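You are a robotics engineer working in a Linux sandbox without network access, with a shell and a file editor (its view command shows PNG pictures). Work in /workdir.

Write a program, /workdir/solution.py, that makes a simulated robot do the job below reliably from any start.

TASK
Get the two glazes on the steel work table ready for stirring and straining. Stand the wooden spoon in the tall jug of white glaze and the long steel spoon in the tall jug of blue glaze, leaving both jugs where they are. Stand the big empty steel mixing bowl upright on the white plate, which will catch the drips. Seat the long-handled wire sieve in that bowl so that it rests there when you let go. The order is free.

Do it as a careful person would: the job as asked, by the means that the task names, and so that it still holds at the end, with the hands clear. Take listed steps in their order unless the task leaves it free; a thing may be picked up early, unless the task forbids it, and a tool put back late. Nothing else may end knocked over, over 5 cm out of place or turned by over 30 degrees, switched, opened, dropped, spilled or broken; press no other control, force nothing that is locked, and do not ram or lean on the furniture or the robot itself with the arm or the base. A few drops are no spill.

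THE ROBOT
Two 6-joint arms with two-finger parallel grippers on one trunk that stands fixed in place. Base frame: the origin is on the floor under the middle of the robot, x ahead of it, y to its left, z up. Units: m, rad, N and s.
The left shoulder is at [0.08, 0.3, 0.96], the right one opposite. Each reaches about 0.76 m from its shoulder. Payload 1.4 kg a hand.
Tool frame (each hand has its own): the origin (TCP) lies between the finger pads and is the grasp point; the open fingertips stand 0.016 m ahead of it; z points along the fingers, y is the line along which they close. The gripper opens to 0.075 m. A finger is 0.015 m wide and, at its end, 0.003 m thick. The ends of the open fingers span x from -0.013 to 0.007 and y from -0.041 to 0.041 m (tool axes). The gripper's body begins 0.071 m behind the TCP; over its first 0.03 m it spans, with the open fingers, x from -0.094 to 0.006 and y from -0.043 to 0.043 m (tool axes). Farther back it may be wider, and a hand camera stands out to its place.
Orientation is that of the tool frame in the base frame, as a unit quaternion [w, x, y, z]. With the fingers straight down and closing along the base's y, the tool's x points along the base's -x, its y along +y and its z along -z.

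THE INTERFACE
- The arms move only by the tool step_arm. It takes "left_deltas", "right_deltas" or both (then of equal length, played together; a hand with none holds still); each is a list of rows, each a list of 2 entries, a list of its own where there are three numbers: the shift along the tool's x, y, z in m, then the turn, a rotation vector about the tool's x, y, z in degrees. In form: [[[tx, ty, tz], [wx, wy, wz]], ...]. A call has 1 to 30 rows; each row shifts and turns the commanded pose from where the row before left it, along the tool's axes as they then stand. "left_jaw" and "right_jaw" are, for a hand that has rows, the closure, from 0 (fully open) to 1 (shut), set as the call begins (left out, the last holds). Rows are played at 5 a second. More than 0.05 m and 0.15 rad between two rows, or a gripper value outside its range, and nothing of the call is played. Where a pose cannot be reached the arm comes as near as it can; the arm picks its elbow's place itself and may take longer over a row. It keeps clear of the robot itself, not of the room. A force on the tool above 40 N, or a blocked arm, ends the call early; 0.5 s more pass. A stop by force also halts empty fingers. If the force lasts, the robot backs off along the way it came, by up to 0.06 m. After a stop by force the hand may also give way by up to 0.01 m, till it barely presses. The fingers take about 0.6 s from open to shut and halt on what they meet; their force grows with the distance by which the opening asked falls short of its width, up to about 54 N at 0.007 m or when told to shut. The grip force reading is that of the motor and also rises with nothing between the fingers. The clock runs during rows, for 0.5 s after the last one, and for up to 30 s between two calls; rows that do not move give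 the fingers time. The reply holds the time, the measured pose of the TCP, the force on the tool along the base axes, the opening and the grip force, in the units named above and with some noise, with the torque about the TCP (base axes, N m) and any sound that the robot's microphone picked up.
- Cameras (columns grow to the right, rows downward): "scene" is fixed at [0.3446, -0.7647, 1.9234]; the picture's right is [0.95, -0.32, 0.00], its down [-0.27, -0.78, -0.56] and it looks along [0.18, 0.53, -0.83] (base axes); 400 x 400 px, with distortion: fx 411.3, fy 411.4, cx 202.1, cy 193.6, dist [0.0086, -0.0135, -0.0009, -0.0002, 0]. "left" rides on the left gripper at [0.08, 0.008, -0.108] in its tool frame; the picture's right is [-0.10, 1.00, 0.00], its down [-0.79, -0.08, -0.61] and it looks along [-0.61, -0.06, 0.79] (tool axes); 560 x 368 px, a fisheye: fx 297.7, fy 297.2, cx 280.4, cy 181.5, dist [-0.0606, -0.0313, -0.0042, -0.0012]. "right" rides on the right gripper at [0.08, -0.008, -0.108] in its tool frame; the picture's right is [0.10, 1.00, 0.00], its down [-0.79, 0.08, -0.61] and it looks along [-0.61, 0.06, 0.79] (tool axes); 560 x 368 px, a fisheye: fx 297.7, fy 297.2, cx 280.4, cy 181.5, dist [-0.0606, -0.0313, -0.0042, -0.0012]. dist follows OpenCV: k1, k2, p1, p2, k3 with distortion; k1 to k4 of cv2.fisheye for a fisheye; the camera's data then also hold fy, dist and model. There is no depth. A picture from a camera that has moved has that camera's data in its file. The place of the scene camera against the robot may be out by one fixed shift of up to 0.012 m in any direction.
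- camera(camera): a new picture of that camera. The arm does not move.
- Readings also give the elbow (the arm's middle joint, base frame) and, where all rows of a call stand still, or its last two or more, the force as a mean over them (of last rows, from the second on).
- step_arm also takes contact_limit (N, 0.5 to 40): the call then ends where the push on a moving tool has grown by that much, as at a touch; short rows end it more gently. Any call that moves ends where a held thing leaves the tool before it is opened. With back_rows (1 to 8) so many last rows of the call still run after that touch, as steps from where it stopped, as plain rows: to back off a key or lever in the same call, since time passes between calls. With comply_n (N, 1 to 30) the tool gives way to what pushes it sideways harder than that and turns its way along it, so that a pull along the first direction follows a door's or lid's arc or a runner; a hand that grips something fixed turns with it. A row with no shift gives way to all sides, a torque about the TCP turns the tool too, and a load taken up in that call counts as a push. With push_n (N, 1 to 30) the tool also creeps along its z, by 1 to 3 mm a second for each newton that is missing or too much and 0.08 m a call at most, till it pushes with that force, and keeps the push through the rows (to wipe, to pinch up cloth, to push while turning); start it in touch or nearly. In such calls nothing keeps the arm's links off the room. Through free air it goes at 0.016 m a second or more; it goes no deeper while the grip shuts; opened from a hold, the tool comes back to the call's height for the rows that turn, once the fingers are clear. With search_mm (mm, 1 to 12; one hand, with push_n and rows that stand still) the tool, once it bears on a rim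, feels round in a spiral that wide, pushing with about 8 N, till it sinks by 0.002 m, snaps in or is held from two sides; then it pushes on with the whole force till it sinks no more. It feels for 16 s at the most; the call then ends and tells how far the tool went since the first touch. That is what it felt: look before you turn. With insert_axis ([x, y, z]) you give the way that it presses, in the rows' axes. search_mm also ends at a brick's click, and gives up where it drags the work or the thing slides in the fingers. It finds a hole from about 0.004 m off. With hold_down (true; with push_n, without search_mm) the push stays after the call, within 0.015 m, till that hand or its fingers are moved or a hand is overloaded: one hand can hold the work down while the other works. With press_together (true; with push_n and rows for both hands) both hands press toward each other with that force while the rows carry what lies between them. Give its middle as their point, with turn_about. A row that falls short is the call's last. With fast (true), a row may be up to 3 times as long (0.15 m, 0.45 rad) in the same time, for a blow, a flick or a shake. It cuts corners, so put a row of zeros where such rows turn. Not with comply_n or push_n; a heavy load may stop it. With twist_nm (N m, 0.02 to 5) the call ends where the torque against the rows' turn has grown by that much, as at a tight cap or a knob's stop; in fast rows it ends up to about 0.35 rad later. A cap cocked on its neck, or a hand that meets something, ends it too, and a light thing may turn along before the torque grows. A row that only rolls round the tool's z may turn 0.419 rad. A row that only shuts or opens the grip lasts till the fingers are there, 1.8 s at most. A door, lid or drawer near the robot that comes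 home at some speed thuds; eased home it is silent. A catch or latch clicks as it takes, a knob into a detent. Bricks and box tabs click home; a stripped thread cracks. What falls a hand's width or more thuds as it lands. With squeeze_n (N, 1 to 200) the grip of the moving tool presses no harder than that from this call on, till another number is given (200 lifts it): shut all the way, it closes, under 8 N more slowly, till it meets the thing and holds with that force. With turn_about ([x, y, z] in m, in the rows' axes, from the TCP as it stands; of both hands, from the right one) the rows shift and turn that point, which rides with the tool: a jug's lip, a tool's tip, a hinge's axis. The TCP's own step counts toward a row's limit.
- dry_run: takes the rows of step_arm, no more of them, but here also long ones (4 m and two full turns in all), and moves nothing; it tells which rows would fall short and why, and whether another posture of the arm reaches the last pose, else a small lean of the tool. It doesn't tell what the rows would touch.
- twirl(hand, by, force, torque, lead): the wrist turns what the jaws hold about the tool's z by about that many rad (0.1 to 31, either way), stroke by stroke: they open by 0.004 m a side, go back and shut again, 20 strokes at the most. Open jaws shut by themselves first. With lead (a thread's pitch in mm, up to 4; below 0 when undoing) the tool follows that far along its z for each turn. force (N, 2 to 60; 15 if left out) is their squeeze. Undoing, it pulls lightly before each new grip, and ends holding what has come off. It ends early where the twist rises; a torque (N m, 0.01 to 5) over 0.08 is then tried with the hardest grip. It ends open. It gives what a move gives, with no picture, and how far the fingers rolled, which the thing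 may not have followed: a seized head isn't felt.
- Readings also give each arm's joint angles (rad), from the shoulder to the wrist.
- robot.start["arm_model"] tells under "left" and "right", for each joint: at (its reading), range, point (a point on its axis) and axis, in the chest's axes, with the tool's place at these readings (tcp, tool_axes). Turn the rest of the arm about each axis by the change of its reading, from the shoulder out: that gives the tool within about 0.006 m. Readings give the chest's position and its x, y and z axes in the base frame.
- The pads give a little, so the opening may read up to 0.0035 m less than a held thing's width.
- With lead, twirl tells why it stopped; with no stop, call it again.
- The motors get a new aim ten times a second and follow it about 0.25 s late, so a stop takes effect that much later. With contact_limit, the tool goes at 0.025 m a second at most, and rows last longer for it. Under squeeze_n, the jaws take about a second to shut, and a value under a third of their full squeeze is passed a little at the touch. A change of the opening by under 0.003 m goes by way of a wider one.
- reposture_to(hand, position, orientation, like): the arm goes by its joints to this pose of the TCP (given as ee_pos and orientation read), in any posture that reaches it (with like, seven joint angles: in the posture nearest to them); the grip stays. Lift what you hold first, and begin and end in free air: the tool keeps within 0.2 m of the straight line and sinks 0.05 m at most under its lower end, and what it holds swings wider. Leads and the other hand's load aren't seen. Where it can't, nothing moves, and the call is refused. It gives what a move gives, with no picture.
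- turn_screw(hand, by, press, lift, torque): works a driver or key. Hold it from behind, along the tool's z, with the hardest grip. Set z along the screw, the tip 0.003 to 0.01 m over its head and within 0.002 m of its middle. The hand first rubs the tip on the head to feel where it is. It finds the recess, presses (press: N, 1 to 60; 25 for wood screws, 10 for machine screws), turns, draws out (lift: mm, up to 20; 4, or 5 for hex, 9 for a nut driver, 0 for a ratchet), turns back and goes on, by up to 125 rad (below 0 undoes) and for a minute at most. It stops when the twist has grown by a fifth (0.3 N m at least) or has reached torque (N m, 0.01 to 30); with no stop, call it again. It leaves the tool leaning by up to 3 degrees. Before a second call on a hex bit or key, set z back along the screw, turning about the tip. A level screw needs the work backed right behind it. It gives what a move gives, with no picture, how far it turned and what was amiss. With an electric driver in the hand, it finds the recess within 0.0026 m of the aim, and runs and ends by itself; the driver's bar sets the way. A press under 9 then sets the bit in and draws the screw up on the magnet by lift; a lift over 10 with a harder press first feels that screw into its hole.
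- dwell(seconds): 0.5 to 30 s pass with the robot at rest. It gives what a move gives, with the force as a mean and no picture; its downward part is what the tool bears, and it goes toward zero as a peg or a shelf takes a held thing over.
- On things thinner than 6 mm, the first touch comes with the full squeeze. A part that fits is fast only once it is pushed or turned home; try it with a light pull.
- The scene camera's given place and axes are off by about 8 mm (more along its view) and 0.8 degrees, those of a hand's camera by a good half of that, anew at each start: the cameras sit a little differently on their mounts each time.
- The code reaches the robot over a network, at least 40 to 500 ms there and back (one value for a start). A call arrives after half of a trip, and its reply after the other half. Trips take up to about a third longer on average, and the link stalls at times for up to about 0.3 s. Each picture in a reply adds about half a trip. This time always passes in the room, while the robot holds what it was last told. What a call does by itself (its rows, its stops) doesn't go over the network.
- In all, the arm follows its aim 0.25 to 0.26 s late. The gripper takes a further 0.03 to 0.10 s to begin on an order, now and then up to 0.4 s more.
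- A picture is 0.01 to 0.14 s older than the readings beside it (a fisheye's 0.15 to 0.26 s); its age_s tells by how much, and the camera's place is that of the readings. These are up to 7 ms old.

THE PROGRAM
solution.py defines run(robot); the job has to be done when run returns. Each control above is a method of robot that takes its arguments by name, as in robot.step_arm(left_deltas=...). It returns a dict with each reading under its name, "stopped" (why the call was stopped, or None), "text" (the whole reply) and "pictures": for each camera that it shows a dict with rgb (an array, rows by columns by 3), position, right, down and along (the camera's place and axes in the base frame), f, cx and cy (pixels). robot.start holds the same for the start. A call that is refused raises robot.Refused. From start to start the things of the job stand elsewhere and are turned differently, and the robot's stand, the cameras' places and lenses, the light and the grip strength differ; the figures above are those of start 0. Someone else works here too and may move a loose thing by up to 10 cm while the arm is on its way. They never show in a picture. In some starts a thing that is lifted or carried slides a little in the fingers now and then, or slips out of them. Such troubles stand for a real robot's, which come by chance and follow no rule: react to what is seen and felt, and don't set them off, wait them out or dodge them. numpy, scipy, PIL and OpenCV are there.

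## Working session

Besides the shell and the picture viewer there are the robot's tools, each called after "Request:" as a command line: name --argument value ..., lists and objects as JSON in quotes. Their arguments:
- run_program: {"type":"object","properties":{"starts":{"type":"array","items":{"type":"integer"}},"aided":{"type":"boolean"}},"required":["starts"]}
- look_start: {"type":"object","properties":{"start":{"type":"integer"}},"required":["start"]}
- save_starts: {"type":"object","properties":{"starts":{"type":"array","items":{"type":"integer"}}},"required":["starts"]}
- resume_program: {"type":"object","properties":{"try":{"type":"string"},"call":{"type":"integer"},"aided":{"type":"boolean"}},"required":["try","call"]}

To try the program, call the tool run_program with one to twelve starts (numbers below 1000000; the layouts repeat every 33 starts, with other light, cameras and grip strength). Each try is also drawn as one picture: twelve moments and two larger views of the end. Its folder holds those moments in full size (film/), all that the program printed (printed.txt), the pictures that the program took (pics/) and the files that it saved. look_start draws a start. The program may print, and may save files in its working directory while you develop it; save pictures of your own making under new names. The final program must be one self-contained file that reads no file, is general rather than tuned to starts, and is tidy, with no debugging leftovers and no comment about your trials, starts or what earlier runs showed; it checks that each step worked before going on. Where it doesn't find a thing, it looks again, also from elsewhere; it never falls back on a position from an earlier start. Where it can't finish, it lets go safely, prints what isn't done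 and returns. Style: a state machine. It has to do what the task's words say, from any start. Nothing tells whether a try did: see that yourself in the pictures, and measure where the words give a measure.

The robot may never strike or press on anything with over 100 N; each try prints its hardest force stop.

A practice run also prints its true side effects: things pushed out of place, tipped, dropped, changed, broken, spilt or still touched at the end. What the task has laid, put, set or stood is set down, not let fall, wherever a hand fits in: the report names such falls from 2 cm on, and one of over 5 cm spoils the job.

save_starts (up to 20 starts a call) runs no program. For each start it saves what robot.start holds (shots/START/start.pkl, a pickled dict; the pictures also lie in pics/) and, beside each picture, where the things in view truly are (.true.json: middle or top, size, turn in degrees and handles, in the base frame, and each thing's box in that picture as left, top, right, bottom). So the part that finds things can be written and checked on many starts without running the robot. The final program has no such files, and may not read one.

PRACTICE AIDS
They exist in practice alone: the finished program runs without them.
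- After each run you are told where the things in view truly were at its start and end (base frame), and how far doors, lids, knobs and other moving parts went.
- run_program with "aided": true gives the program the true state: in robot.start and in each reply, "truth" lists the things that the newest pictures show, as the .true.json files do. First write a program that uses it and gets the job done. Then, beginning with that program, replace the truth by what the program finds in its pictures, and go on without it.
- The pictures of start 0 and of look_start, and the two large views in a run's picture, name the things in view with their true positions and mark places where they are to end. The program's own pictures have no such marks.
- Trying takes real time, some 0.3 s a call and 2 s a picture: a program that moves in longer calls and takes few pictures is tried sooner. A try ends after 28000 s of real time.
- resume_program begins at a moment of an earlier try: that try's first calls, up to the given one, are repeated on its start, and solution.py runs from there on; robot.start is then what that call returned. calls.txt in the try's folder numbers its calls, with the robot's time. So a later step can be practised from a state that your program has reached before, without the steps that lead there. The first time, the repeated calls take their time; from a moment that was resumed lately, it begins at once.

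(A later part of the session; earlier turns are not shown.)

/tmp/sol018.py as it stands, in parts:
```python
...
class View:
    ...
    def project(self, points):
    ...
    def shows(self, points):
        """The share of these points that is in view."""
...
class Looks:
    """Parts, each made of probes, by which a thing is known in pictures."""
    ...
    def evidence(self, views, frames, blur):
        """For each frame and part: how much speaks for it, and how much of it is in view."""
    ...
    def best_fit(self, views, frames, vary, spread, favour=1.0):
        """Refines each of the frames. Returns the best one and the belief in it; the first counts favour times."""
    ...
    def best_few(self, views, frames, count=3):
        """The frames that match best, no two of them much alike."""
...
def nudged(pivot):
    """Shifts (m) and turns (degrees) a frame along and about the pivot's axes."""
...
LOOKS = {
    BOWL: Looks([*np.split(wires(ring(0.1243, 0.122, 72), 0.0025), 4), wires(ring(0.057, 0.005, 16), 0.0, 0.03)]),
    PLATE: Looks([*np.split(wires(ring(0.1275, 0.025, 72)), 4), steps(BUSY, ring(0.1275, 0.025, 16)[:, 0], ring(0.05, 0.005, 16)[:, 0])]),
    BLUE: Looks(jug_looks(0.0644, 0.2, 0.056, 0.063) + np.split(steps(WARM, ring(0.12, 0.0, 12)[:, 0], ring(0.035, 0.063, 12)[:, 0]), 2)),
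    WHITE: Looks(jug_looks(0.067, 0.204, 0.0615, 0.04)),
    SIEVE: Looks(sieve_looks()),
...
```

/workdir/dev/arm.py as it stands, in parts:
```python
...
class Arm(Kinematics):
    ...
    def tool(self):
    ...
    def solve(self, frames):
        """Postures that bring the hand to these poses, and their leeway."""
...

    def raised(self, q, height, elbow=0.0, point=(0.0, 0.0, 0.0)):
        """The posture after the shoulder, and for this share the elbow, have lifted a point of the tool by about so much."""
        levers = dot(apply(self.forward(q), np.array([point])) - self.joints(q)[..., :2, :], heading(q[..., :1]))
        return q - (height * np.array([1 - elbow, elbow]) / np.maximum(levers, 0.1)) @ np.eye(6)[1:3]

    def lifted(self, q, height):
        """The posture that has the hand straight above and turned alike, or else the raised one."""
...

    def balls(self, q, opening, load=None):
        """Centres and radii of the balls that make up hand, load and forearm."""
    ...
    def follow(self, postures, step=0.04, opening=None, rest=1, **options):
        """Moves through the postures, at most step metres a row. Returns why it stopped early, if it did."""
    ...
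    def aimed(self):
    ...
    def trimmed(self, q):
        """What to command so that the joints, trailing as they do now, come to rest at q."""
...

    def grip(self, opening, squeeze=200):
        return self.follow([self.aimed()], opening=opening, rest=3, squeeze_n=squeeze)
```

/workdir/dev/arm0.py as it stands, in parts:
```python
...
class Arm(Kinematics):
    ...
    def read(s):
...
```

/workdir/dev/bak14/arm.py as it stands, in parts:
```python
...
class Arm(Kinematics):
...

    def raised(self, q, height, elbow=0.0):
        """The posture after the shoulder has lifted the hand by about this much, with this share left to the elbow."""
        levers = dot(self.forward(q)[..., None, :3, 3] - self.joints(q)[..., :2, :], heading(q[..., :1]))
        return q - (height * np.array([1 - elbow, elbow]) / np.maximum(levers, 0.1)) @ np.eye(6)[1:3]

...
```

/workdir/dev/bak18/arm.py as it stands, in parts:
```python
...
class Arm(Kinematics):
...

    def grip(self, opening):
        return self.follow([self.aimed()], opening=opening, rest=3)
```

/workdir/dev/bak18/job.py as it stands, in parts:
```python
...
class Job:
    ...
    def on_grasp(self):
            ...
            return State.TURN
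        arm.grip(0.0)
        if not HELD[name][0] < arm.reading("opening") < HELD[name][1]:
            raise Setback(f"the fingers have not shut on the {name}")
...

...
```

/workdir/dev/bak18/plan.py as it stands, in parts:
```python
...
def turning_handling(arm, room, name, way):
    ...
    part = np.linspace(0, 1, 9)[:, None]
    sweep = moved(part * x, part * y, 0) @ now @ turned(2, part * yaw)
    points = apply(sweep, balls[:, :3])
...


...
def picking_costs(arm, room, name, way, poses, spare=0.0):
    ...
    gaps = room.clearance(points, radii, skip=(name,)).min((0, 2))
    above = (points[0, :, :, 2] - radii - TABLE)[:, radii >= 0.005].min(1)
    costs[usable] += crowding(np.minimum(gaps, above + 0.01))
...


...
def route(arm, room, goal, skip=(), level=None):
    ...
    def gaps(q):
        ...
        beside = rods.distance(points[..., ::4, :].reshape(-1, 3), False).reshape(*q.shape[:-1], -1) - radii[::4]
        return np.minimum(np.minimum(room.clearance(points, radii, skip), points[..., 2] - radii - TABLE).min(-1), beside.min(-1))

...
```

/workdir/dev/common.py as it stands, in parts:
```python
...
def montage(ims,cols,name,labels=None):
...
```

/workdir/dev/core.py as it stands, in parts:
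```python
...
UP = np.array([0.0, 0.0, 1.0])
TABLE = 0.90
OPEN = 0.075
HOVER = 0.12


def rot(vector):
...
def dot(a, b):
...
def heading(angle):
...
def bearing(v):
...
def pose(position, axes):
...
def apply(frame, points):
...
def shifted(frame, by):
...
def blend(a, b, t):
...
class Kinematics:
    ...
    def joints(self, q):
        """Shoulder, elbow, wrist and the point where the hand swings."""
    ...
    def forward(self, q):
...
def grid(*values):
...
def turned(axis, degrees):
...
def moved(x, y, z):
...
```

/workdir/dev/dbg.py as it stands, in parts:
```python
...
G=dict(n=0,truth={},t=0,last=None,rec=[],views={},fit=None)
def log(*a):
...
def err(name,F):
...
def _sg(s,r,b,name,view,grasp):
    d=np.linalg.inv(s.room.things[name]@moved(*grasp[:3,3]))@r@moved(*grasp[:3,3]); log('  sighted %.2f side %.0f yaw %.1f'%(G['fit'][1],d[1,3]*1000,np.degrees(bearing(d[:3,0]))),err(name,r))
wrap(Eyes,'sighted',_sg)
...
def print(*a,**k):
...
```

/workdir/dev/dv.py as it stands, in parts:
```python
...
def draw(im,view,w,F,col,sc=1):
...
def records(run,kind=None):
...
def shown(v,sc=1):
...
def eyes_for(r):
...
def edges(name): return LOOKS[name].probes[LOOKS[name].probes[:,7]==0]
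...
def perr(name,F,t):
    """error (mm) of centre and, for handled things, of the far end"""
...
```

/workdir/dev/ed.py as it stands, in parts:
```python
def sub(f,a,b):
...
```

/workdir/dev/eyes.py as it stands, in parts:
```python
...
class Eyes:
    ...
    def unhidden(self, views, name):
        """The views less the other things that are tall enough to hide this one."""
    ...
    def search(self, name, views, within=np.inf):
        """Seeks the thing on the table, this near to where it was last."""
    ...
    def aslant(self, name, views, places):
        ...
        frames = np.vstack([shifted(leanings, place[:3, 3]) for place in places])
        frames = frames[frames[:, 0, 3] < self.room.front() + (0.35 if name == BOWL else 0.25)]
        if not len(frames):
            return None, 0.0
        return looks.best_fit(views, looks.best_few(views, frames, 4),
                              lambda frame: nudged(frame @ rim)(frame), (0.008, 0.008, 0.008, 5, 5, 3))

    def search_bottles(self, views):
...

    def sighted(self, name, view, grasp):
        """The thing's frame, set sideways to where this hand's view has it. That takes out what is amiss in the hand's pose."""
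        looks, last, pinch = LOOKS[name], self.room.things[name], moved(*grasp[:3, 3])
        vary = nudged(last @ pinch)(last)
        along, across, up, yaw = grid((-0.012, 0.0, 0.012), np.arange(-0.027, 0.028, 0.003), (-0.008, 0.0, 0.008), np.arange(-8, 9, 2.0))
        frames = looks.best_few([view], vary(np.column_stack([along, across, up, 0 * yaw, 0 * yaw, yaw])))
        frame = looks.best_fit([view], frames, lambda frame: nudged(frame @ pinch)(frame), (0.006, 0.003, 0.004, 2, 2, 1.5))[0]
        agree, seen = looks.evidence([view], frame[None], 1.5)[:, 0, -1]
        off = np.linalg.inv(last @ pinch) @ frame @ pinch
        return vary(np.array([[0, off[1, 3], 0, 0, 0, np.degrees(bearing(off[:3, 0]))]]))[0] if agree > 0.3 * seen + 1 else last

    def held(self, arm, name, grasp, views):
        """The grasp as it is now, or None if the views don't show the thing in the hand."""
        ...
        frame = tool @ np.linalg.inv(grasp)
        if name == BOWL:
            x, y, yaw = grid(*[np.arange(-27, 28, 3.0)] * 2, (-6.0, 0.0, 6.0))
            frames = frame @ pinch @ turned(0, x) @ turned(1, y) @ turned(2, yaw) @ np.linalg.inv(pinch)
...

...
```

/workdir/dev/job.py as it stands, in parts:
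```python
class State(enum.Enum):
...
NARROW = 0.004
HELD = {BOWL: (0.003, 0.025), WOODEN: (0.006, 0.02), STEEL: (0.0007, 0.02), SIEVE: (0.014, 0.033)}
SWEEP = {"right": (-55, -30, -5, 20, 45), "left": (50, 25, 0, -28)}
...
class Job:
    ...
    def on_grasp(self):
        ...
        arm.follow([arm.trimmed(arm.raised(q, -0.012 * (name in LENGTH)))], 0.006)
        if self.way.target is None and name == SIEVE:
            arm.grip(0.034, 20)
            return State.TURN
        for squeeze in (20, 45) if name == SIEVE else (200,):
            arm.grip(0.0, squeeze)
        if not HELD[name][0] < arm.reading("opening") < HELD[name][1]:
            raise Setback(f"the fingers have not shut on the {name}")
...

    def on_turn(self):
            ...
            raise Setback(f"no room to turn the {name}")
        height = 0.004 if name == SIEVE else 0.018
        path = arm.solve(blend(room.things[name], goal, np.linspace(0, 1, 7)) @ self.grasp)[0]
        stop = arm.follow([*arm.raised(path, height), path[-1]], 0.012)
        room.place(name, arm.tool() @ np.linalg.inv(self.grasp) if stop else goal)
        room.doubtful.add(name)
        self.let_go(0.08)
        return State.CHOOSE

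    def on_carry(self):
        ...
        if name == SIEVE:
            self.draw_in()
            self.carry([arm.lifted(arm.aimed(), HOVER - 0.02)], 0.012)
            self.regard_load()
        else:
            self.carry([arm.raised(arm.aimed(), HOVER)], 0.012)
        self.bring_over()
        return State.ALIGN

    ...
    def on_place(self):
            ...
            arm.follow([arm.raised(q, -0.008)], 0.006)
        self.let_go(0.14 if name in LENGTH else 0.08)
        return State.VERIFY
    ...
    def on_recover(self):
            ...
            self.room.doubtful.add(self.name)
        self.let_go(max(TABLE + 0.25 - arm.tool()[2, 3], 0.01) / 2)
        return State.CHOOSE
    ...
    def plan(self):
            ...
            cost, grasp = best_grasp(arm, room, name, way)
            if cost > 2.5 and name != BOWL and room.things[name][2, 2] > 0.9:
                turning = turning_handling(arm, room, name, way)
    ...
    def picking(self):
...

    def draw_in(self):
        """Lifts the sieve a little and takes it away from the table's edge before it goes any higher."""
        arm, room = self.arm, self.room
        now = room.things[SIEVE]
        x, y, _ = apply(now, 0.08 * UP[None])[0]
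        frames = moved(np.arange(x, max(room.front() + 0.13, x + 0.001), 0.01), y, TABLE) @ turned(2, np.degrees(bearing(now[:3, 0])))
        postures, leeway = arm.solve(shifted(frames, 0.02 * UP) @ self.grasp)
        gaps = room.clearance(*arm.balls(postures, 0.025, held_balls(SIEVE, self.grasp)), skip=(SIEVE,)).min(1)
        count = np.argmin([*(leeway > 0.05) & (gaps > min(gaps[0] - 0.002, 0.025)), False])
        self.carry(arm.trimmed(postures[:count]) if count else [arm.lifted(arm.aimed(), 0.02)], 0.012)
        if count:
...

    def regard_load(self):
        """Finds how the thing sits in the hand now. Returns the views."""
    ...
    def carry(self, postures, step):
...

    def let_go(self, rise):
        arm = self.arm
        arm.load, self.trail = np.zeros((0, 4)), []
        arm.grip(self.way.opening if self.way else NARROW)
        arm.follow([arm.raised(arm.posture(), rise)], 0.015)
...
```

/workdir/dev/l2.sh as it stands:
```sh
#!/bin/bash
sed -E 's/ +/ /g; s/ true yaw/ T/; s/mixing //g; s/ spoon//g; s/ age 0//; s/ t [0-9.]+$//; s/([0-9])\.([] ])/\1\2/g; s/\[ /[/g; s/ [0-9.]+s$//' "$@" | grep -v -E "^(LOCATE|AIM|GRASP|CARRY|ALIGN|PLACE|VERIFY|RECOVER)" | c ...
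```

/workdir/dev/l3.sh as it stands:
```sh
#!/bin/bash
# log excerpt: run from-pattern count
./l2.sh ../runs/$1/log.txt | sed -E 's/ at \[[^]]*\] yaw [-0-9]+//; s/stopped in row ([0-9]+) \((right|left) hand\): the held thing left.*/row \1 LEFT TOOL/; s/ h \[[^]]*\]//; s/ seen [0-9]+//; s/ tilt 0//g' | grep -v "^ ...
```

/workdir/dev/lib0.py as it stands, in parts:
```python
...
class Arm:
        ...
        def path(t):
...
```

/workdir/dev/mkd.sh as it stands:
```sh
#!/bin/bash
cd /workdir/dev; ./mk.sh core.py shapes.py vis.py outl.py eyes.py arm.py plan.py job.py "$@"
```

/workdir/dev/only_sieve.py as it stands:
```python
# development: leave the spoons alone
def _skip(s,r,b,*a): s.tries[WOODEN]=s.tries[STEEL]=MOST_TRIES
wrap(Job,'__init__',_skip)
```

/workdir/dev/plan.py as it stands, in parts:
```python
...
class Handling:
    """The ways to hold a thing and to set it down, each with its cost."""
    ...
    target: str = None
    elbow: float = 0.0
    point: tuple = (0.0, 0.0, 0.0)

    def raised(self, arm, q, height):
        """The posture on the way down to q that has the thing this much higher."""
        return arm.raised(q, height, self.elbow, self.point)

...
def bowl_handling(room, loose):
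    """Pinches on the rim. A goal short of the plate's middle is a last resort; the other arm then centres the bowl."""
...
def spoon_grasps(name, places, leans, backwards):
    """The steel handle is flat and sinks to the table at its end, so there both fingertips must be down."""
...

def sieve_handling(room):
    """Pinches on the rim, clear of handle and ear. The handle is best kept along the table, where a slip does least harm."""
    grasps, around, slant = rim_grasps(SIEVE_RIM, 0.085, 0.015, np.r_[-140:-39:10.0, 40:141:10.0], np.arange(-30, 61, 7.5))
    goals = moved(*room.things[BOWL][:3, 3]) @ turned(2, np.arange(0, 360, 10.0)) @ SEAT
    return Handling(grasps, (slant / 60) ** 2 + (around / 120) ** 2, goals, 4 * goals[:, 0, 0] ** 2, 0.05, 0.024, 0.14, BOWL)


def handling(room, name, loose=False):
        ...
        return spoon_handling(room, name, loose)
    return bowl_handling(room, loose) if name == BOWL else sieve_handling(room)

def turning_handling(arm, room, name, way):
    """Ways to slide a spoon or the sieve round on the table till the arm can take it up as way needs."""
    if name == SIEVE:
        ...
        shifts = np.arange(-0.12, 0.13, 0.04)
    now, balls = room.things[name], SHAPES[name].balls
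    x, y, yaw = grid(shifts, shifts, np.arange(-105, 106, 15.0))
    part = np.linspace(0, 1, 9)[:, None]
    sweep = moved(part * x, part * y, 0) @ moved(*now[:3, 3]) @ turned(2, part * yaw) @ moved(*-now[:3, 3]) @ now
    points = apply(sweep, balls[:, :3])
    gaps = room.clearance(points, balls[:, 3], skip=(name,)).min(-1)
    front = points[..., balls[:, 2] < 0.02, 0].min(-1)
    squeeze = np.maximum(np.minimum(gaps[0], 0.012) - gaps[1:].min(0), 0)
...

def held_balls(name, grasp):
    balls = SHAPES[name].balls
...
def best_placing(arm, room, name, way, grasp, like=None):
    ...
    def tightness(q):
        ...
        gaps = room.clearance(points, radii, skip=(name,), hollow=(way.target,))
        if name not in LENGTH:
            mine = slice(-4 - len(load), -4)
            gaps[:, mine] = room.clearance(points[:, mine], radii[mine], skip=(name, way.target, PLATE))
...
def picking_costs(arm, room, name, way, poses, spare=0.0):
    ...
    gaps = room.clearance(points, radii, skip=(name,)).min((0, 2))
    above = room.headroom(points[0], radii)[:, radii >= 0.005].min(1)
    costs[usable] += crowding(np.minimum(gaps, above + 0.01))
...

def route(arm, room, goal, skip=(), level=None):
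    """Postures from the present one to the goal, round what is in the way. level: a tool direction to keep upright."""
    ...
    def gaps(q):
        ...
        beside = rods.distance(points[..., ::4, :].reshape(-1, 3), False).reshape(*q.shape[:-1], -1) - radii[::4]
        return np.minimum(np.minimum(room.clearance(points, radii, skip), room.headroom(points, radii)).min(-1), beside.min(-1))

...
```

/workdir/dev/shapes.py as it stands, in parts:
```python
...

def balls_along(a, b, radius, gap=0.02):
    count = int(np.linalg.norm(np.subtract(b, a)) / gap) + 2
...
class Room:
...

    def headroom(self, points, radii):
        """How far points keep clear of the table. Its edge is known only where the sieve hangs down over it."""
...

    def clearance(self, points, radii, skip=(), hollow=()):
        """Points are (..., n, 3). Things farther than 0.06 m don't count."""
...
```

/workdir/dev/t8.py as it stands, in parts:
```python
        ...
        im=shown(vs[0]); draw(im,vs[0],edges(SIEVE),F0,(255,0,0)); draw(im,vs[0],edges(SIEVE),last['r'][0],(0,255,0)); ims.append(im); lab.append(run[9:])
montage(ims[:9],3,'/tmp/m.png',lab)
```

```bash
cd /workdir/dev; export OMP_NUM_THREADS=1; python3 - <<'E'
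from ed import sub
import re
# table plane again
s=open('shapes.py').read(); a=s.index('    def headroom'); b=s.index('    def clearance'); open('shapes.py','w').write(s[:a]+s[b:])
sub('plan.py','''    above = room.headroom(points[0], radii)[:, radii >= 0.005].min(1)''','''    above = (points[0, :, :, 2] - radii - TABLE)[:, radii >= 0.005].min(1)''')
sub('plan.py','''room.headroom(points, radii)).min(-1), beside''','''points[..., 2] - radii - TABLE).min(-1), beside''')
# turning only for spoons
s=open('plan.py').read(); a=s.index('    """Ways to slide a spoon or the sieve'); b=s.index('    now, balls = room.things[name]')
s=s[:a]+'''    """Ways to slide a spoon round on the table till the arm can take it up as way needs."""
    grasps, costs = spoon_grasps(name, np.arange(0.11, 0.22, 0.025), np.arange(-30, 31, 10.0), (0, 1))
    shifts = np.arange(-0.12, 0.13, 0.04)
'''+s[b:]
open('plan.py','w').write(s)
sub('plan.py','''moved(part * x, part * y, 0) @ moved(*now[:3, 3]) @ turned(2, part * yaw) @ moved(*-now[:3, 3]) @ now''','''moved(part * x, part * y, 0) @ now @ turned(2, part * yaw)''')
sub('plan.py','''    front = points[..., balls[:, 2] < 0.02, 0].min(-1)''','''    front = points[..., 0].min(-1)''')
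sub('plan.py','''    goals = moved(*room.things[BOWL][:3, 3]) @ turned(2, np.arange(0, 360, 10.0)) @ SEAT
    return Handling(grasps, (slant / 60) ** 2 + (around / 120) ** 2, goals, 4 * goals[:, 0, 0] ** 2, 0.05, 0.024, 0.14, BOWL)
''','''    yaw, aside, pitch, roll = grid(np.arange(0, 360, 10.0), (-0.01, 0.0, 0.01), *[(-8.0, 0.0, 8.0) if loose else (0.0,)] * 2)
    goals = (moved(*room.things[BOWL][:3, 3]) @ turned(2, yaw) @ moved(0, aside, 0.002 * np.maximum(pitch, 0)) @ SEAT
             @ SIEVE_RIM @ turned(0, roll) @ turned(1, pitch) @ np.linalg.inv(SIEVE_RIM))
    costs = 4 * np.cos(np.radians(yaw)) ** 2 + (pitch / 6) ** 2 + (roll / 6) ** 2
    return Handling(grasps, (slant / 60) ** 2 + (around / 120) ** 2, goals, costs, 0.05, 0.018, 0.14, BOWL)
''')
sub('plan.py','def sieve_handling(room):','def sieve_handling(room, loose):')
sub('plan.py','''    return bowl_handling(room, loose) if name == BOWL else sieve_handling(room)''','''    return (bowl_handling if name == BOWL else sieve_handling)(room, loose)''')
sub('plan.py','''    elbow: float = 0.0
    point: tuple = (0.0, 0.0, 0.0)
''','''    elbow: float = 0.0
''')
sub('plan.py','arm.raised(q, height, self.elbow, self.point)','arm.raised(q, height, self.elbow)')
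sub('arm.py','''    def raised(self, q, height, elbow=0.0, point=(0.0, 0.0, 0.0)):
        """The posture after the shoulder, and for this share the elbow, have lifted a point of the tool by about so much."""
        levers = dot(apply(self.forward(q), np.array([point])) - self.joints(q)[..., :2, :], heading(q[..., :1]))
''','''    def raised(self, q, height, elbow=0.0):
        """The posture after the shoulder, and for this share the elbow, have lifted the tool by about so much."""
        levers = dot(self.forward(q)[..., None, :3, 3] - self.joints(q)[..., :2, :], heading(q[..., :1]))
''')
s=open('arm.py').read(); a=s.index('    def lifted'); b=s.index('    def balls'); open('arm.py','w').write(s[:a]+s[b:])
sub('arm.py','''    def grip(self, opening, squeeze=200):
        return self.follow([self.aimed()], opening=opening, rest=3, squeeze_n=squeeze)''','''    def grip(self, opening):
        return self.follow([self.aimed()], opening=opening, rest=3)''')
sub('plan.py','''def route(arm''','''def low_way(arm, room, grasp, goal):
    """Frames that set the sieve level, take it in from the edge and turn it toward the goal's heading, all near the table."""
    now = room.things[SIEVE]
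    rim = (now @ SIEVE_RIM)[:3, 3]
    start, end = np.degrees([bearing(now[:3, 1]), bearing(goal[:3, 1])]) - 90
    x, y, yaw = grid(np.arange(0, 0.15, 0.02), (-0.03, 0.0, 0.03), np.linspace(0, (end - start + 180) % 360 - 180, 7))
    part = np.linspace(0, 1, 9)[:, None]
    ways = moved(rim[0] + part * x, rim[1] + part * y, TABLE + SKIM) @ turned(2, start + part * yaw)
    postures, leeway = arm.solve(ways @ grasp)
    gaps = room.clearance(*arm.balls(postures, 0.01, held_balls(SIEVE, grasp)), skip=(SIEVE,)).min(-1)
    costs = (cramp(leeway.min(0) + 0.02) / 4 + crowding(gaps.min(0) + max(0.02 - gaps[0, 0], 0)) + 4 * ways[-1, :, 0, 0] ** 2
             + 20 * np.maximum(room.front() + 0.12 - ways[-1, :, 0, 3], 0) + 2 * np.hypot(x, y))
    if not np.isfinite(costs).any():
        return shifted(now, SKIM * UP)[None]
    righting = blend(shifted(now, SKIM * UP) @ SIEVE_RIM, ways[0, 0] @ SIEVE_RIM, np.linspace(0, 1, 5)) @ np.linalg.inv(SIEVE_RIM)
    return np.vstack([righting, ways[1:, costs.argmin()]])


def route(arm''')
sub('core.py','HOVER = 0.12\n','HOVER = 0.12\nSKIM = 0.025\n')
# job
sub('job.py','''        if self.way.target is None and name == SIEVE:
            arm.grip(0.034, 20)
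            return State.TURN
        for squeeze in (20, 45) if name == SIEVE else (200,):
            arm.grip(0.0, squeeze)
''','''        arm.grip(0.0)
''')
sub('job.py','''        height = 0.004 if name == SIEVE else 0.018
''','')
sub('job.py','arm.raised(path, height), path[-1]','arm.raised(path, 0.018), path[-1]')
sub('job.py','''            self.draw_in()
            self.carry([arm.lifted(arm.aimed(), HOVER - 0.02)], 0.012)
            self.regard_load()
        else:
            self.carry([arm.raised(arm.aimed(), HOVER)], 0.012)
''','''            self.draw_in()
        self.carry([arm.raised(arm.aimed(), HOVER)], 0.012)
''')
s=open('job.py').read(); a=s.index('    def draw_in'); b=s.index('    def regard_load')
s=s[:a]+'''    def draw_in(self):
        """Takes the sieve to where it can't roll off the table before it goes any higher."""
        arm, room = self.arm, self.room
        frames = low_way(arm, room, self.grasp, best_placing(arm, room, SIEVE, self.way, self.grasp)[2])
        self.carry(arm.trimmed(arm.solve(frames @ self.grasp)[0]), 0.012)
        room.things[SIEVE] = shifted(frames[-1], -SKIM * UP)
        self.trail = [self.picking(), arm.aimed()]
        self.regard_load()

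'''+s[b:]
open('job.py','w').write(s)
sub('job.py','''            if cost > 2.5 and name != BOWL and room.things[name][2, 2] > 0.9:''','''            if cost > 2.5 and name in LENGTH:''')
sub('job.py','SIEVE: (0.014, 0.033)','SIEVE: (0.001, 0.025)')
sub('job.py','''        self.let_go(0.14 if name in LENGTH else 0.08)''','''        self.let_go(0.14 if name in LENGTH else 0.08, self.way.release)''')
sub('job.py','''        self.let_go(0.08)''','''        self.let_go(0.08, self.way.release)''')
sub('job.py','''        self.let_go(max(TABLE + 0.25 - arm.tool()[2, 3], 0.01) / 2)''','''        self.let_go(max(TABLE + 0.25 - arm.tool()[2, 3], 0.01) / 2, self.way.opening if self.way else NARROW)''')
sub('job.py','''    def let_go(self, rise):''','''    def let_go(self, rise, opening):''')
sub('job.py','''        arm.grip(self.way.opening if self.way else NARROW)''','''        arm.grip(opening)''')
# eyes
s=open('eyes.py').read(); a=s.index('    def sighted'); b=s.index('    def held')
s=s[:a]+'''    def sighted(self, name, view, grasp):
        """The thing's frame, set sideways to where this hand's view has it. That takes out what is amiss in the hand's pose."""
        looks, last = LOOKS[name], self.room.things[name]
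        vary = nudged(last @ grasp)
        x, y, z = grid(np.arange(-0.018, 0.019, 0.006), np.arange(-0.027, 0.028, 0.003), np.arange(-0.012, 0.013, 0.006))
        frame = looks.best_fit([view], looks.best_few([view], vary(last)(np.column_stack([x, y, z, 0 * x, 0 * x, 0 * x]))),
                               vary, (0.004, 0.003, 0.004, 2, 2, 2))[0]
        agree, seen = looks.evidence([view], frame[None], 1.5).sum((1, 2))
        aside = (np.linalg.inv(last @ grasp) @ frame @ grasp)[1, 3]
        return shifted(last, aside * (last @ grasp)[:3, 1]) if agree > 0.35 * seen + 2 else last

'''+s[b:]
open('eyes.py','w').write(s)
sub('eyes.py','''        if name == BOWL:
            x, y, yaw = grid(*[np.arange(-27''','''        if name not in LENGTH:
            x, y, yaw = grid(*[np.arange(-27''')
sub('eyes.py','''        frames = frames[frames[:, 0, 3] < self.room.front() + (0.35 if name == BOWL else 0.25)]
''','''        frames = frames[frames[:, 0, 3] < self.room.front() + (0.35 if name == BOWL else 0.25)]
        if name == SIEVE:
            x, y, yaw, tilt = grid(self.room.front() + np.arange(-0.024, 0.05, 0.012), self.room.things[name][1, 3] + np.arange(-0.24, 0.25, 0.012),
                                   np.arange(130, 231, 10.0), (45.0, 62.0))
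            frames = np.vstack([frames, moved(x, y, TABLE + 0.004) @ rim @ turned(2, yaw) @ turned(1, tilt) @ np.linalg.inv(rim)])
''')
sub('dbg.py',"""    d=np.linalg.inv(s.room.things[name]@moved(*grasp[:3,3]))@r@moved(*grasp[:3,3]); log('  sighted %.2f side %.0f yaw %.1f'%(G['fit'][1],d[1,3]*1000,np.degrees(bearing(d[:3,0]))),err(name,r))""","""    d=np.linalg.inv(s.room.things[name]@grasp)@G['fit'][0]@grasp; a,n=G['ev'].sum((1,2)); log('  sighted %.2f of %.0f'%(a/(n+1e-3),n),(d[:3,3]*1000).round(),err(name,r))""")
E
grep -n "point" plan.py | grep -v points; python3 p10.py 0 2 5 6 11 14 20 29; python3 - <<'E'
from dv import *
bf=Looks.best_fit; L=[]
def spy(s,*a,**k): r=bf(s,*a,**k); L.append(r); return r
Looks.best_fit=spy
for run in ['027_start211','027_start200','027_start204','027_start225','027_start228','026_start211','027_start218','027_start215','027_start223']:
  for r in [r for r in records(run,'search') if r['args'][0]==SIEVE and SIEVE in r['things']][:2]:
    L.clear(); e=eyes_for(r); vs=r['load'](); t0=time.time(); ok=e.search(SIEVE,vs,*r['args'][1:]); t=r['truth'][SIEVE]; F=L[-1][0]
    print(run,r['n'],ok,['%.2f'%b for F,b in L],'tilt %.0f yaw %.0f'%(np.degrees(np.arccos(F[2,2])),np.degrees(bearing(F[:3,0]))),perr(SIEVE,F,t)[0].round(),t['centre'],t['yaw'],t['tilt'],'%.0fs'%(time.time()-t0),flush=True)
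E
```

```text
 0 (0.48 0.42) yaw   95 c 1.4 around 51 slant 19 pick [ 32.  20.  72.  71. -10. -27.] -> yaw 90 c 1.2 [-15.  22.  61.  83.  25. -61.] 0.9s
 2 (0.48 0.56) yaw -172 c 1.9 around 71 slant 38 pick [ 25.  13.  86.  44. -11.  37.] -> yaw 100 c 1.4 [ -9.  20.  64.  91. -14.  94.] 0.9s
 5 (0.63 0.50) yaw  178 c 2.3 around 81 slant 38 pick [11. 44. 39. 59. -3. 25.] -> yaw 100 c 1.6 [-17.  32.  48.  89. -10.  76.] 0.4s
 6 (0.59 0.46) yaw  178 c 1.9 around 71 slant 38 pick [ 9. 27. 68. 48. -7. 32.] -> yaw 100 c 1.3 [-16.  22.  61.  90. -13.  86.] 0.7s
11 (0.52 0.55) yaw  -93 c 2.4 around -51 slant 19 pick [24. 24. 67. 71. -7. 78.] -> yaw -120 c 2.2 [-20.  22.  61.  80. -23.  55.] 1.0s
14 (0.64 0.47) yaw -176 c 3.2 around -41 slant 44 pick [ 23.  34.  60.  42.   8. -33.] -> yaw 120 c 2.7 [ 0. 41. 31. 81. -3.  9.] 0.2s
20 (0.49 0.50) yaw -160 c 1.9 around 71 slant 38 pick [12. 14. 86. 43.  5. 17.] -> yaw 100 c 1.3 [-16.  22.  61.  90. -13.  86.] 0.9s
29 (0.46 0.37) yaw   90 c 1.4 around 51 slant 19 pick [ 28.  13.  82.  69. -10. -26.] -> yaw 90 c 1.2 [-25.  16.  68.  86.  27. -71.] 0.9s
027_start211 115 True ['0.52', '0.64'] tilt 7 yaw -125 [-10.   9.   7.] [0.465, 0.531, 0.946] -126.0 3 5s
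027_start211 149 False ['0.23', '0.39'] tilt 61 yaw -176 [-12.  -5.   7.] [0.44, 0.509, 0.913] 168.0 64 5s
027_start200 125 False ['0.26', '0.39'] tilt 64 yaw 167 [ -3. -14.   7.] [0.44, 0.528, 0.913] 153.0 64 4s
027_start200 151 True ['0.29', '0.43'] tilt 64 yaw 172 [ -3. -13.   6.] [0.44, 0.528, 0.913] 153.0 64 8s
027_start204 127 False ['0.28', '0.31'] tilt 63 yaw 175 [ -4. -16.   8.] [0.444, 0.462, 0.913] 158.0 64 5s
027_start204 153 False ['0.29', '0.34'] tilt 63 yaw 175 [ -3. -13.   5.] [0.444, 0.462, 0.913] 158.0 64 8s
027_start225 118 True ['0.29', '0.45'] tilt 64 yaw -164 [-7.  9.  7.] [0.394, 0.442, 0.913] -155.0 64 5s
027_start225 144 True ['0.30', '0.49'] tilt 64 yaw -166 [-7. 12.  7.] [0.394, 0.442, 0.913] -155.0 64 8s
027_start228 119 False ['0.23', '0.38'] tilt 63 yaw -166 [-13.  12.   9.] [0.444, 0.496, 0.913] -150.0 64 5s
027_start228 145 True ['0.29', '0.47'] tilt 63 yaw -164 [-13.  12.   8.] [0.444, 0.496, 0.913] -150.0 64 9s
026_start211 120 True ['0.52', '0.61'] tilt 8 yaw -124 [-6. 11.  4.] [0.465, 0.531, 0.946] -125.0 3 5s
026_start211 151 False ['0.30', '0.31'] tilt 12 yaw -94 [ -6. -29.  24.] [0.427, 0.517, 0.913] -123.0 64 5s
027_start218 117 False ['0.28', '0.25'] tilt 13 yaw -96 [428. -47. 911.] [0.264, 0.552, 0.029] -17.0 174 4s
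027_start218 143 False ['0.28', '0.28'] tilt 13 yaw -0 [490.   6. 913.] [0.264, 0.552, 0.029] -17.0 174 7s
027_start215 189 False ['0.28', '0.24'] tilt 19 yaw -95 [ 362. -239.  917.] [0.335, 0.749, 0.029] -11.0 174 5s
027_start215 215 False ['0.27', '0.28'] tilt 65 yaw 125 [ 115. -518.  889.] [0.335, 0.749, 0.029] -11.0 174 7s
027_start223 129 False ['0.27', '0.30'] tilt 8 yaw 10 [497. 174. 920.] [0.272, 0.452, 0.029] -9.0 174 4s
027_start223 155 False ['0.26', '0.26'] tilt 13 yaw 5 [489. 167. 916.] [0.272, 0.452, 0.029] -9.0 174 6s
```

```bash
cd /workdir/dev; ./mkd.sh dbg.py only_sieve.py
```

```text
(no output)
```

Request:
run_program --starts '[218,211,66]' --aided true

```text
start 218: the program ran to its end; ended at 300 s after 151 calls; force stops 0; side effects: none; picture: runs/028_start218/film.png
truly, at the start (base frame, m): wooden spoon middle [0.46, -0.43, 0.908], turned 90.0 degrees; white glaze jug middle [0.482, -0.201, 1.002], turned -75.0 degrees; griddle stand middle [-1.065, -0.272, 0.325], turned 90.0 degrees; serving spoon middle [0.52, -0.45, 0.911], turned 90.0 degrees; blue glaze jug middle [0.492, -0.068, 1.0], turned 16.0 degrees; steel mixing bowl middle [0.65, -0.45, 0.962], turned 90.0 degrees; plate top [0.515, 0.16, 0.905], turned 90.0 degrees; sieve middle [0.429, 0.479, 0.946], turned -160.0 degrees; white plate middle [0.515, 0.16, 0.913], turned 90.0 degrees; teal gel colour middle [0.478, -0.647, 0.956], turned 85.0 degrees; large sponge crumb middle [0.492, 0.012, 0.904], turned 110.0 degrees; lid middle [0.478, -0.647, 1.008], turned 85.0 degrees; egg yellow gel colour middle [0.49, -0.699, 0.956], turned 100.0 degrees; lid middle [0.49, -0.699, 1.008], turned 100.0 degrees; white gel colour middle [0.478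, -0.751, 0.956], turned 115.0 degrees; lid middle [0.478, -0.751, 1.008], turned 115.0 degrees
truly, at the end (base frame, m): wooden spoon middle [0.46, -0.43, 0.908], turned 90.0 degrees; white glaze jug middle [0.482, -0.201, 1.002], turned -75.0 degrees; griddle stand middle [-1.065, -0.272, 0.325], turned 90.0 degrees; serving spoon middle [0.52, -0.45, 0.911], turned 90.0 degrees; blue glaze jug middle [0.492, -0.068, 1.0], turned 16.0 degrees; steel mixing bowl middle [0.518, 0.168, 0.967], turned 123.0 degrees; plate top [0.515, 0.16, 0.905], turned 90.0 degrees; sieve middle [0.509, 0.246, 0.991], turned 106.0 degrees; lid middle [0.478, -0.647, 1.008], turned 85.0 degrees; lid middle [0.49, -0.699, 1.008], turned 100.0 degrees; teal gel colour middle [0.478, -0.647, 0.956], turned 85.0 degrees; lid middle [0.478, -0.751, 1.008], turned 115.0 degrees
Not done: the wooden spoon is not seen in the white jug.
Not done: the steel spoon is not seen in the blue jug.

start 211: the program ran to its end; ended at 283 s after 148 calls; force stops 0; side effects: none; picture: runs/028_start211/film.png
truly, at the start (base frame, m): wooden spoon middle [0.46, -0.38, 0.908], turned 90.0 degrees; white glaze jug middle [0.482, -0.151, 1.002], turned -75.0 degrees; serving spoon middle [0.52, -0.4, 0.911], turned 90.0 degrees; blue glaze jug middle [0.492, -0.018, 1.0], turned 16.0 degrees; steel mixing bowl middle [0.65, -0.4, 0.962], turned 90.0 degrees; plate top [0.515, 0.21, 0.905], turned 90.0 degrees; sieve middle [0.483, 0.527, 0.946], turned -91.0 degrees; teal gel colour middle [0.478, -0.597, 0.956], turned 85.0 degrees; white plate middle [0.515, 0.21, 0.913], turned 90.0 degrees; egg yellow gel colour middle [0.49, -0.649, 0.956], turned 100.0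 degrees; lid middle [0.478, -0.597, 1.008], turned 85.0 degrees; white gel colour middle [0.478, -0.701, 0.956], turned 115.0 degrees; lid middle [0.49, -0.649, 1.008], turned 100.0 degrees; lid middle [0.478, -0.701, 1.008], turned 115.0 degrees; red rubber spatula middle [0.534, -0.817, 1.02], turned 101.0 degrees; utensil crock middle [0.54, -0.84, 0.98], turned 90.0 degrees
truly, at the end (base frame, m): wooden spoon middle [0.46, -0.38, 0.908], turned 90.0 degrees; white glaze jug middle [0.482, -0.151, 1.002], turned -75.0 degrees; serving spoon middle [0.52, -0.4, 0.911], turned 90.0 degrees; blue glaze jug middle [0.492, -0.018, 1.0], turned 16.0 degrees; steel mixing bowl middle [0.521, 0.215, 0.967], turned 133.0 degrees; plate top [0.515, 0.21, 0.905], turned 90.0 degrees; sieve middle [0.484, 0.149, 0.99], turned -125.0 degrees; lid middle [0.478, -0.597, 1.008], turned 85.0 degrees; lid middle [0.478, -0.701, 1.008], turned 115.0 degrees; teal gel colour middle [0.478, -0.597, 0.956], turned 85.0 degrees; egg yellow gel colour middle [0.49, -0.649, 0.956], turned 100.0 degrees
Not done: the wooden spoon is not seen in the white jug.
Not done: the steel spoon is not seen in the blue jug.

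start 66: the program ran to its end; ended at 312 s after 144 calls; force stops 0; side effects: none; picture: runs/028_start66/film.png
truly, at the start (base frame, m): wooden spoon middle [0.46, -0.43, 0.908], turned 90.0 degrees; white glaze jug middle [0.482, -0.201, 1.002], turned -75.0 degrees; griddle stand middle [-1.065, -0.272, 0.325], turned 90.0 degrees; serving spoon middle [0.52, -0.45, 0.911], turned 90.0 degrees; blue glaze jug middle [0.492, -0.068, 1.0], turned 16.0 degrees; steel mixing bowl middle [0.65, -0.45, 0.962], turned 90.0 degrees; plate top [0.515, 0.16, 0.905], turned 90.0 degrees; sieve middle [0.479, 0.481, 0.946], turned 95.0 degrees; white plate middle [0.515, 0.16, 0.913], turned 90.0 degrees; teal gel colour middle [0.478, -0.647, 0.956], turned 85.0 degrees; large sponge crumb middle [0.492, 0.012, 0.904], turned 110.0 degrees; lid middle [0.478, -0.647, 1.008], turned 85.0 degrees; egg yellow gel colour middle [0.49, -0.699, 0.956], turned 100.0 degrees; lid middle [0.49, -0.699, 1.008], turned 100.0 degrees; white gel colour middle [0.478, -0.751, 0.956], turned 115.0 degrees; lid middle [0.478, -0.751, 1.008], turned 115.0 degrees
truly, at the end (base frame, m): wooden spoon middle [0.46, -0.43, 0.908], turned 90.0 degrees; white glaze jug middle [0.482, -0.201, 1.002], turned -75.0 degrees; griddle stand middle [-1.065, -0.272, 0.325], turned 90.0 degrees; serving spoon middle [0.52, -0.45, 0.911], turned 90.0 degrees; blue glaze jug middle [0.492, -0.068, 1.0], turned 16.0 degrees; steel mixing bowl middle [0.512, 0.173, 0.967], turned 145.0 degrees; plate top [0.515, 0.16, 0.905], turned 90.0 degrees; sieve middle [0.526, 0.256, 0.992], turned 82.0 degrees; lid middle [0.478, -0.647, 1.008], turned 85.0 degrees; lid middle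 [0.49, -0.699, 1.008], turned 100.0 degrees; teal gel colour middle [0.478, -0.647, 0.956], turned 85.0 degrees; lid middle [0.478, -0.751, 1.008], turned 115.0 degrees
Not done: the wooden spoon is not seen in the white jug.
Not done: the steel spoon is not seen in the blue jug.
```

```bash
cd /workdir/dev; for s in 218 211 66; do echo == $s; ./l3.sh 028_start$s 'APPROACH sieve' 30; done
```

```text
== 218
APPROACH sieve call 91
 plan left direct [0.026 0.077 0.062] [-0.61 0 -0.79] [11 13 87 42 8 16]
 recheck sieve 0.50 ERR [-7 -4 1] T -160
 recheck sieve 0.56 ERR [-7 -4 1] T -160
 sighted 0.77 of 39 [-11 3 6] ERR [-7 -1 1] T -160
 grip 0.0 -> 0.0037 call 105
 held sieve 0.44 shift [-3 -3 2] turn [2 1 -0] open 0.0037 tilt 6 ERR [4 1 0] T 139 tilt 7
 drawn in ERR [16 11 -8] T 139 tilt 7 open 0.0037
 over change inf [-15 19 65 87 -12 88]
 held sieve 0.45 shift [-0 1 -2] turn [1 1 -0] open 0.0037 tilt 24 ERR [6 0 6] T 113 tilt 23
 recheck bowl 0.56 ERR [-3 -2 1] T 125
 over change 0.03 [-15 19 67 85 -13 88]
 !!MOVED bowl [0.52, 0.168, 0.967] 125.0 0 -> [0.518, 0.171, 0.969] 124.0 2 calls 118 119
 grip 0.018 -> 0.0178 call 120
 search bowl True 0.75 ERR [-6 -0 1] T 123
 seated 0.66 tilt 24 ERR [-7 2 5] T 106 tilt 25
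REVIEW sieve call 135
 search bowl True 0.73 ERR [-6 -0 1] T 123
 search bowl True 0.73 ERR [-6 -0 1] T 123
 seated 0.64 tilt 24 ERR [-7 2 5] T 106 tilt 25
FINISH sieve call 149
PRINT Not done: the wooden is not seen in the white jug.
PRINT Not done: the steel is not seen in the blue jug.
END 151 300.0 {'wooden': 8, 'steel': 8, 'bowl': 1, 'sieve': 1} cpu 44
== 211
APPROACH sieve call 87
 plan left direct [0.051 -0.063 0.059] [-0.03 0.32 -0.95] [32 16 80 63 -7 85]
 recheck sieve 0.64 ERR [-2 7 1] T -91
 recheck sieve 0.65 ERR [2 6 1] T -91
 sighted 0.91 of 46 [12 2 -13] ERR [4 7 1] T -91
 !!MOVED sieve [0.483, 0.527, 0.946] -91.0 0 -> [0.481, 0.521, 0.948] -100.0 4 calls 99 100
 grip 0.0 -> 0.0038 call 100
 held sieve 0.30 shift [-1 4 1] turn [8 -8 -12] open 0.0038 tilt 17 ERR [18 24 6] T -100 tilt 8
 drawn in ERR [23 20 -6] T -100 tilt 8 open 0.0038
 over change inf [-15 9 78 72 -20 71]
 held sieve 0.40 shift [1 -5 -4] turn [-3 9 15] open 0.0038 tilt 22 ERR [12 -11 15] T -143 tilt 21
 recheck bowl 0.65 ERR [-7 2 1] T 131
 over change 0.20 [-13 10 79 68 -23 59]
 held sieve 0.43 shift [2 -4 -4] turn [2 -4 3] open 0.0038 tilt 28 ERR [4 -7 16] T -136 tilt 27
 recheck bowl 0.65 ERR [-7 3 1] T 131
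 over change 0.09 [-15 11 77 67 -18 54]
 grip 0.018 -> 0.0178 call 117
 search bowl True 0.65 ERR [-8 0 1] T 133
 seated 0.59 tilt 22 ERR [-5 -1 10] T -125 tilt 24
REVIEW sieve call 132
 search bowl True 0.64 ERR [-8 0 1] T 133
 search bowl True 0.64 ERR [-8 0 1] T 133
 seated 0.59 tilt 23 ERR [-5 -1 9] T -125 tilt 24
FINISH sieve call 146
PRINT Not done: the wooden is not seen in the white jug.
PRINT Not done: the steel is not seen in the blue jug.
END 148 283.1 {'wooden': 8, 'steel': 8, 'bowl': 1, 'sieve': 1} cpu 45
== 66
APPROACH sieve call 87
 plan left direct [0.051 0.063 0.059] [-0.03 -0.32 -0.95] [33 14 81 64 -8 -28]
 recheck sieve 0.52 ERR [-9 -1 1] T 95
 recheck sieve 0.54 ERR [-10 1 1] T 95
 sighted 0.76 of 57 [-9 -3 -13] ERR [-8 -0 1] T 95
 grip 0.0 -> 0.0066 call 99
 held sieve 0.60 shift [-5 1 -5] turn [-1 1 -0] open 0.0066 tilt 3 ERR [-5 -1 6] T 90 tilt 5
 drawn in ERR [3 -7 -12] T 90 tilt 5 open 0.0066
 over change inf [-15 14 75 71 27 -61]
 held sieve 0.41 shift [-1 1 4] turn [-2 2 -1] open 0.0066 tilt 25 ERR [-4 -3 8] T 95 tilt 28
 recheck bowl 0.54 ERR [-7 2 1] T 146
 over change 0.06 [-16 11 78 67 27 -59]
 !!MOVED bowl [0.517, 0.171, 0.968] 147.0 1 -> [0.512, 0.173, 0.967] 145.0 0 calls 112 113
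 grip 0.018 -> 0.0183 call 113
 search bowl True 0.63 ERR [-12 3 1] T 145
 seated 0.59 tilt 23 ERR [-11 3 8] T 82 tilt 25
REVIEW sieve call 128
 search bowl True 0.64 ERR [-11 2 1] T 145
 search bowl True 0.64 ERR [-11 2 1] T 145
 seated 0.58 tilt 23 ERR [-11 3 7] T 82 tilt 25
FINISH sieve call 142
PRINT Not done: the wooden is not seen in the white jug.
PRINT Not done: the steel is not seen in the blue jug.
END 144 311.9 {'wooden': 8, 'steel': 8, 'bowl': 1, 'sieve': 1} cpu 44
```

```bash
cd /workdir/dev; export OMP_NUM_THREADS=1; cat > t10.py <<'E'
from dv import *
import sys
bf=Looks.best_fit; L=[]
def spy(s,*a,**k): r=bf(s,*a,**k); L.append(r); return r
Looks.best_fit=spy
ims=[];lab=[]
for run in ['027_start211','027_start200','027_start204','027_start225','027_start228','026_start211','027_start218','027_start215','027_start223']:
  for r in [r for r in records(run,'search') if r['args'][0]==SIEVE and SIEVE in r['things'] and r['truth'][SIEVE]['tilt']>10][:1]:
    L.clear(); e=eyes_for(r); vs=r['load'](); t0=time.time(); ok=e.search(SIEVE,vs,*r['args'][1:]); t=r['truth'][SIEVE]; F=L[-1][0]
    vs=e.unhidden(vs,SIEVE); a,s=LOOKS[SIEVE].evidence(vs,F[None],1.5)[:,0]
    print(run,r['n'],ok,['%.2f'%b for F,b in L],'tilt %.0f yaw %.0f'%(np.degrees(np.arccos(F[2,2])),np.degrees(bearing(F[:3,0]))),perr(SIEVE,F,t)[0].round(),t['yaw'],t['tilt'],a/s,s.round(),flush=True)
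    if t['centre'][2]>0.5:
      for v in sorted(vs,key=lambda v:-v.shows(apply(F,LOOKS[SIEVE].probes[:,:3])))[:3]:
        im=shown(v,2); draw(im,v,edges(SIEVE),F,(255,0,0),2); c=np.int32(v.project(apply(F,0.08*UP[None]))[0]*2); im=cv2.copyMakeBorder(im,200,200,200,200,0); ims.append(im[c[1]+30:c[1]+370,c[0]+30:c[0]+370]); lab.append(run[9:])
montage(ims,6,'/tmp/m.png',lab)
E
python3 t10.py
```

```text
027_start211 149 False ['0.23', '0.39'] tilt 61 yaw -176 [-12.  -5.   7.] 168.0 64 [0.79 0.65 0.11] [114. 136. 161.]
027_start200 125 False ['0.26', '0.39'] tilt 64 yaw 167 [ -3. -14.   7.] 153.0 64 [0.78 0.81 0.09] [110. 126. 156.]
027_start204 127 False ['0.28', '0.31'] tilt 63 yaw 175 [ -4. -16.   8.] 158.0 64 [0.81 0.76 0.03] [114. 120. 141.]
027_start225 118 True ['0.29', '0.45'] tilt 64 yaw -164 [-7.  9.  7.] -155.0 64 [0.63 0.7  0.25] [116.  99. 139.]
027_start228 119 False ['0.23', '0.38'] tilt 63 yaw -166 [-13.  12.   9.] -150.0 64 [0.76 0.7  0.1 ] [116. 128. 157.]
026_start211 151 False ['0.30', '0.31'] tilt 12 yaw -94 [ -6. -29.  24.] -123.0 64 [0.53 0.21 0.27] [124. 128. 118.]
027_start218 117 False ['0.28', '0.25'] tilt 13 yaw -96 [428. -47. 911.] -17.0 174 [0.14 0.2  0.5 ] [109. 125. 148.]
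027_start215 189 False ['0.28', '0.24'] tilt 19 yaw -95 [ 362. -239.  917.] -11.0 174 [0.17 0.16 0.47] [106. 121. 145.]
027_start223 129 False ['0.27', '0.30'] tilt 8 yaw 10 [497. 174. 920.] -9.0 174 [0.37 0.26 0.32] [101. 100. 112.]
```

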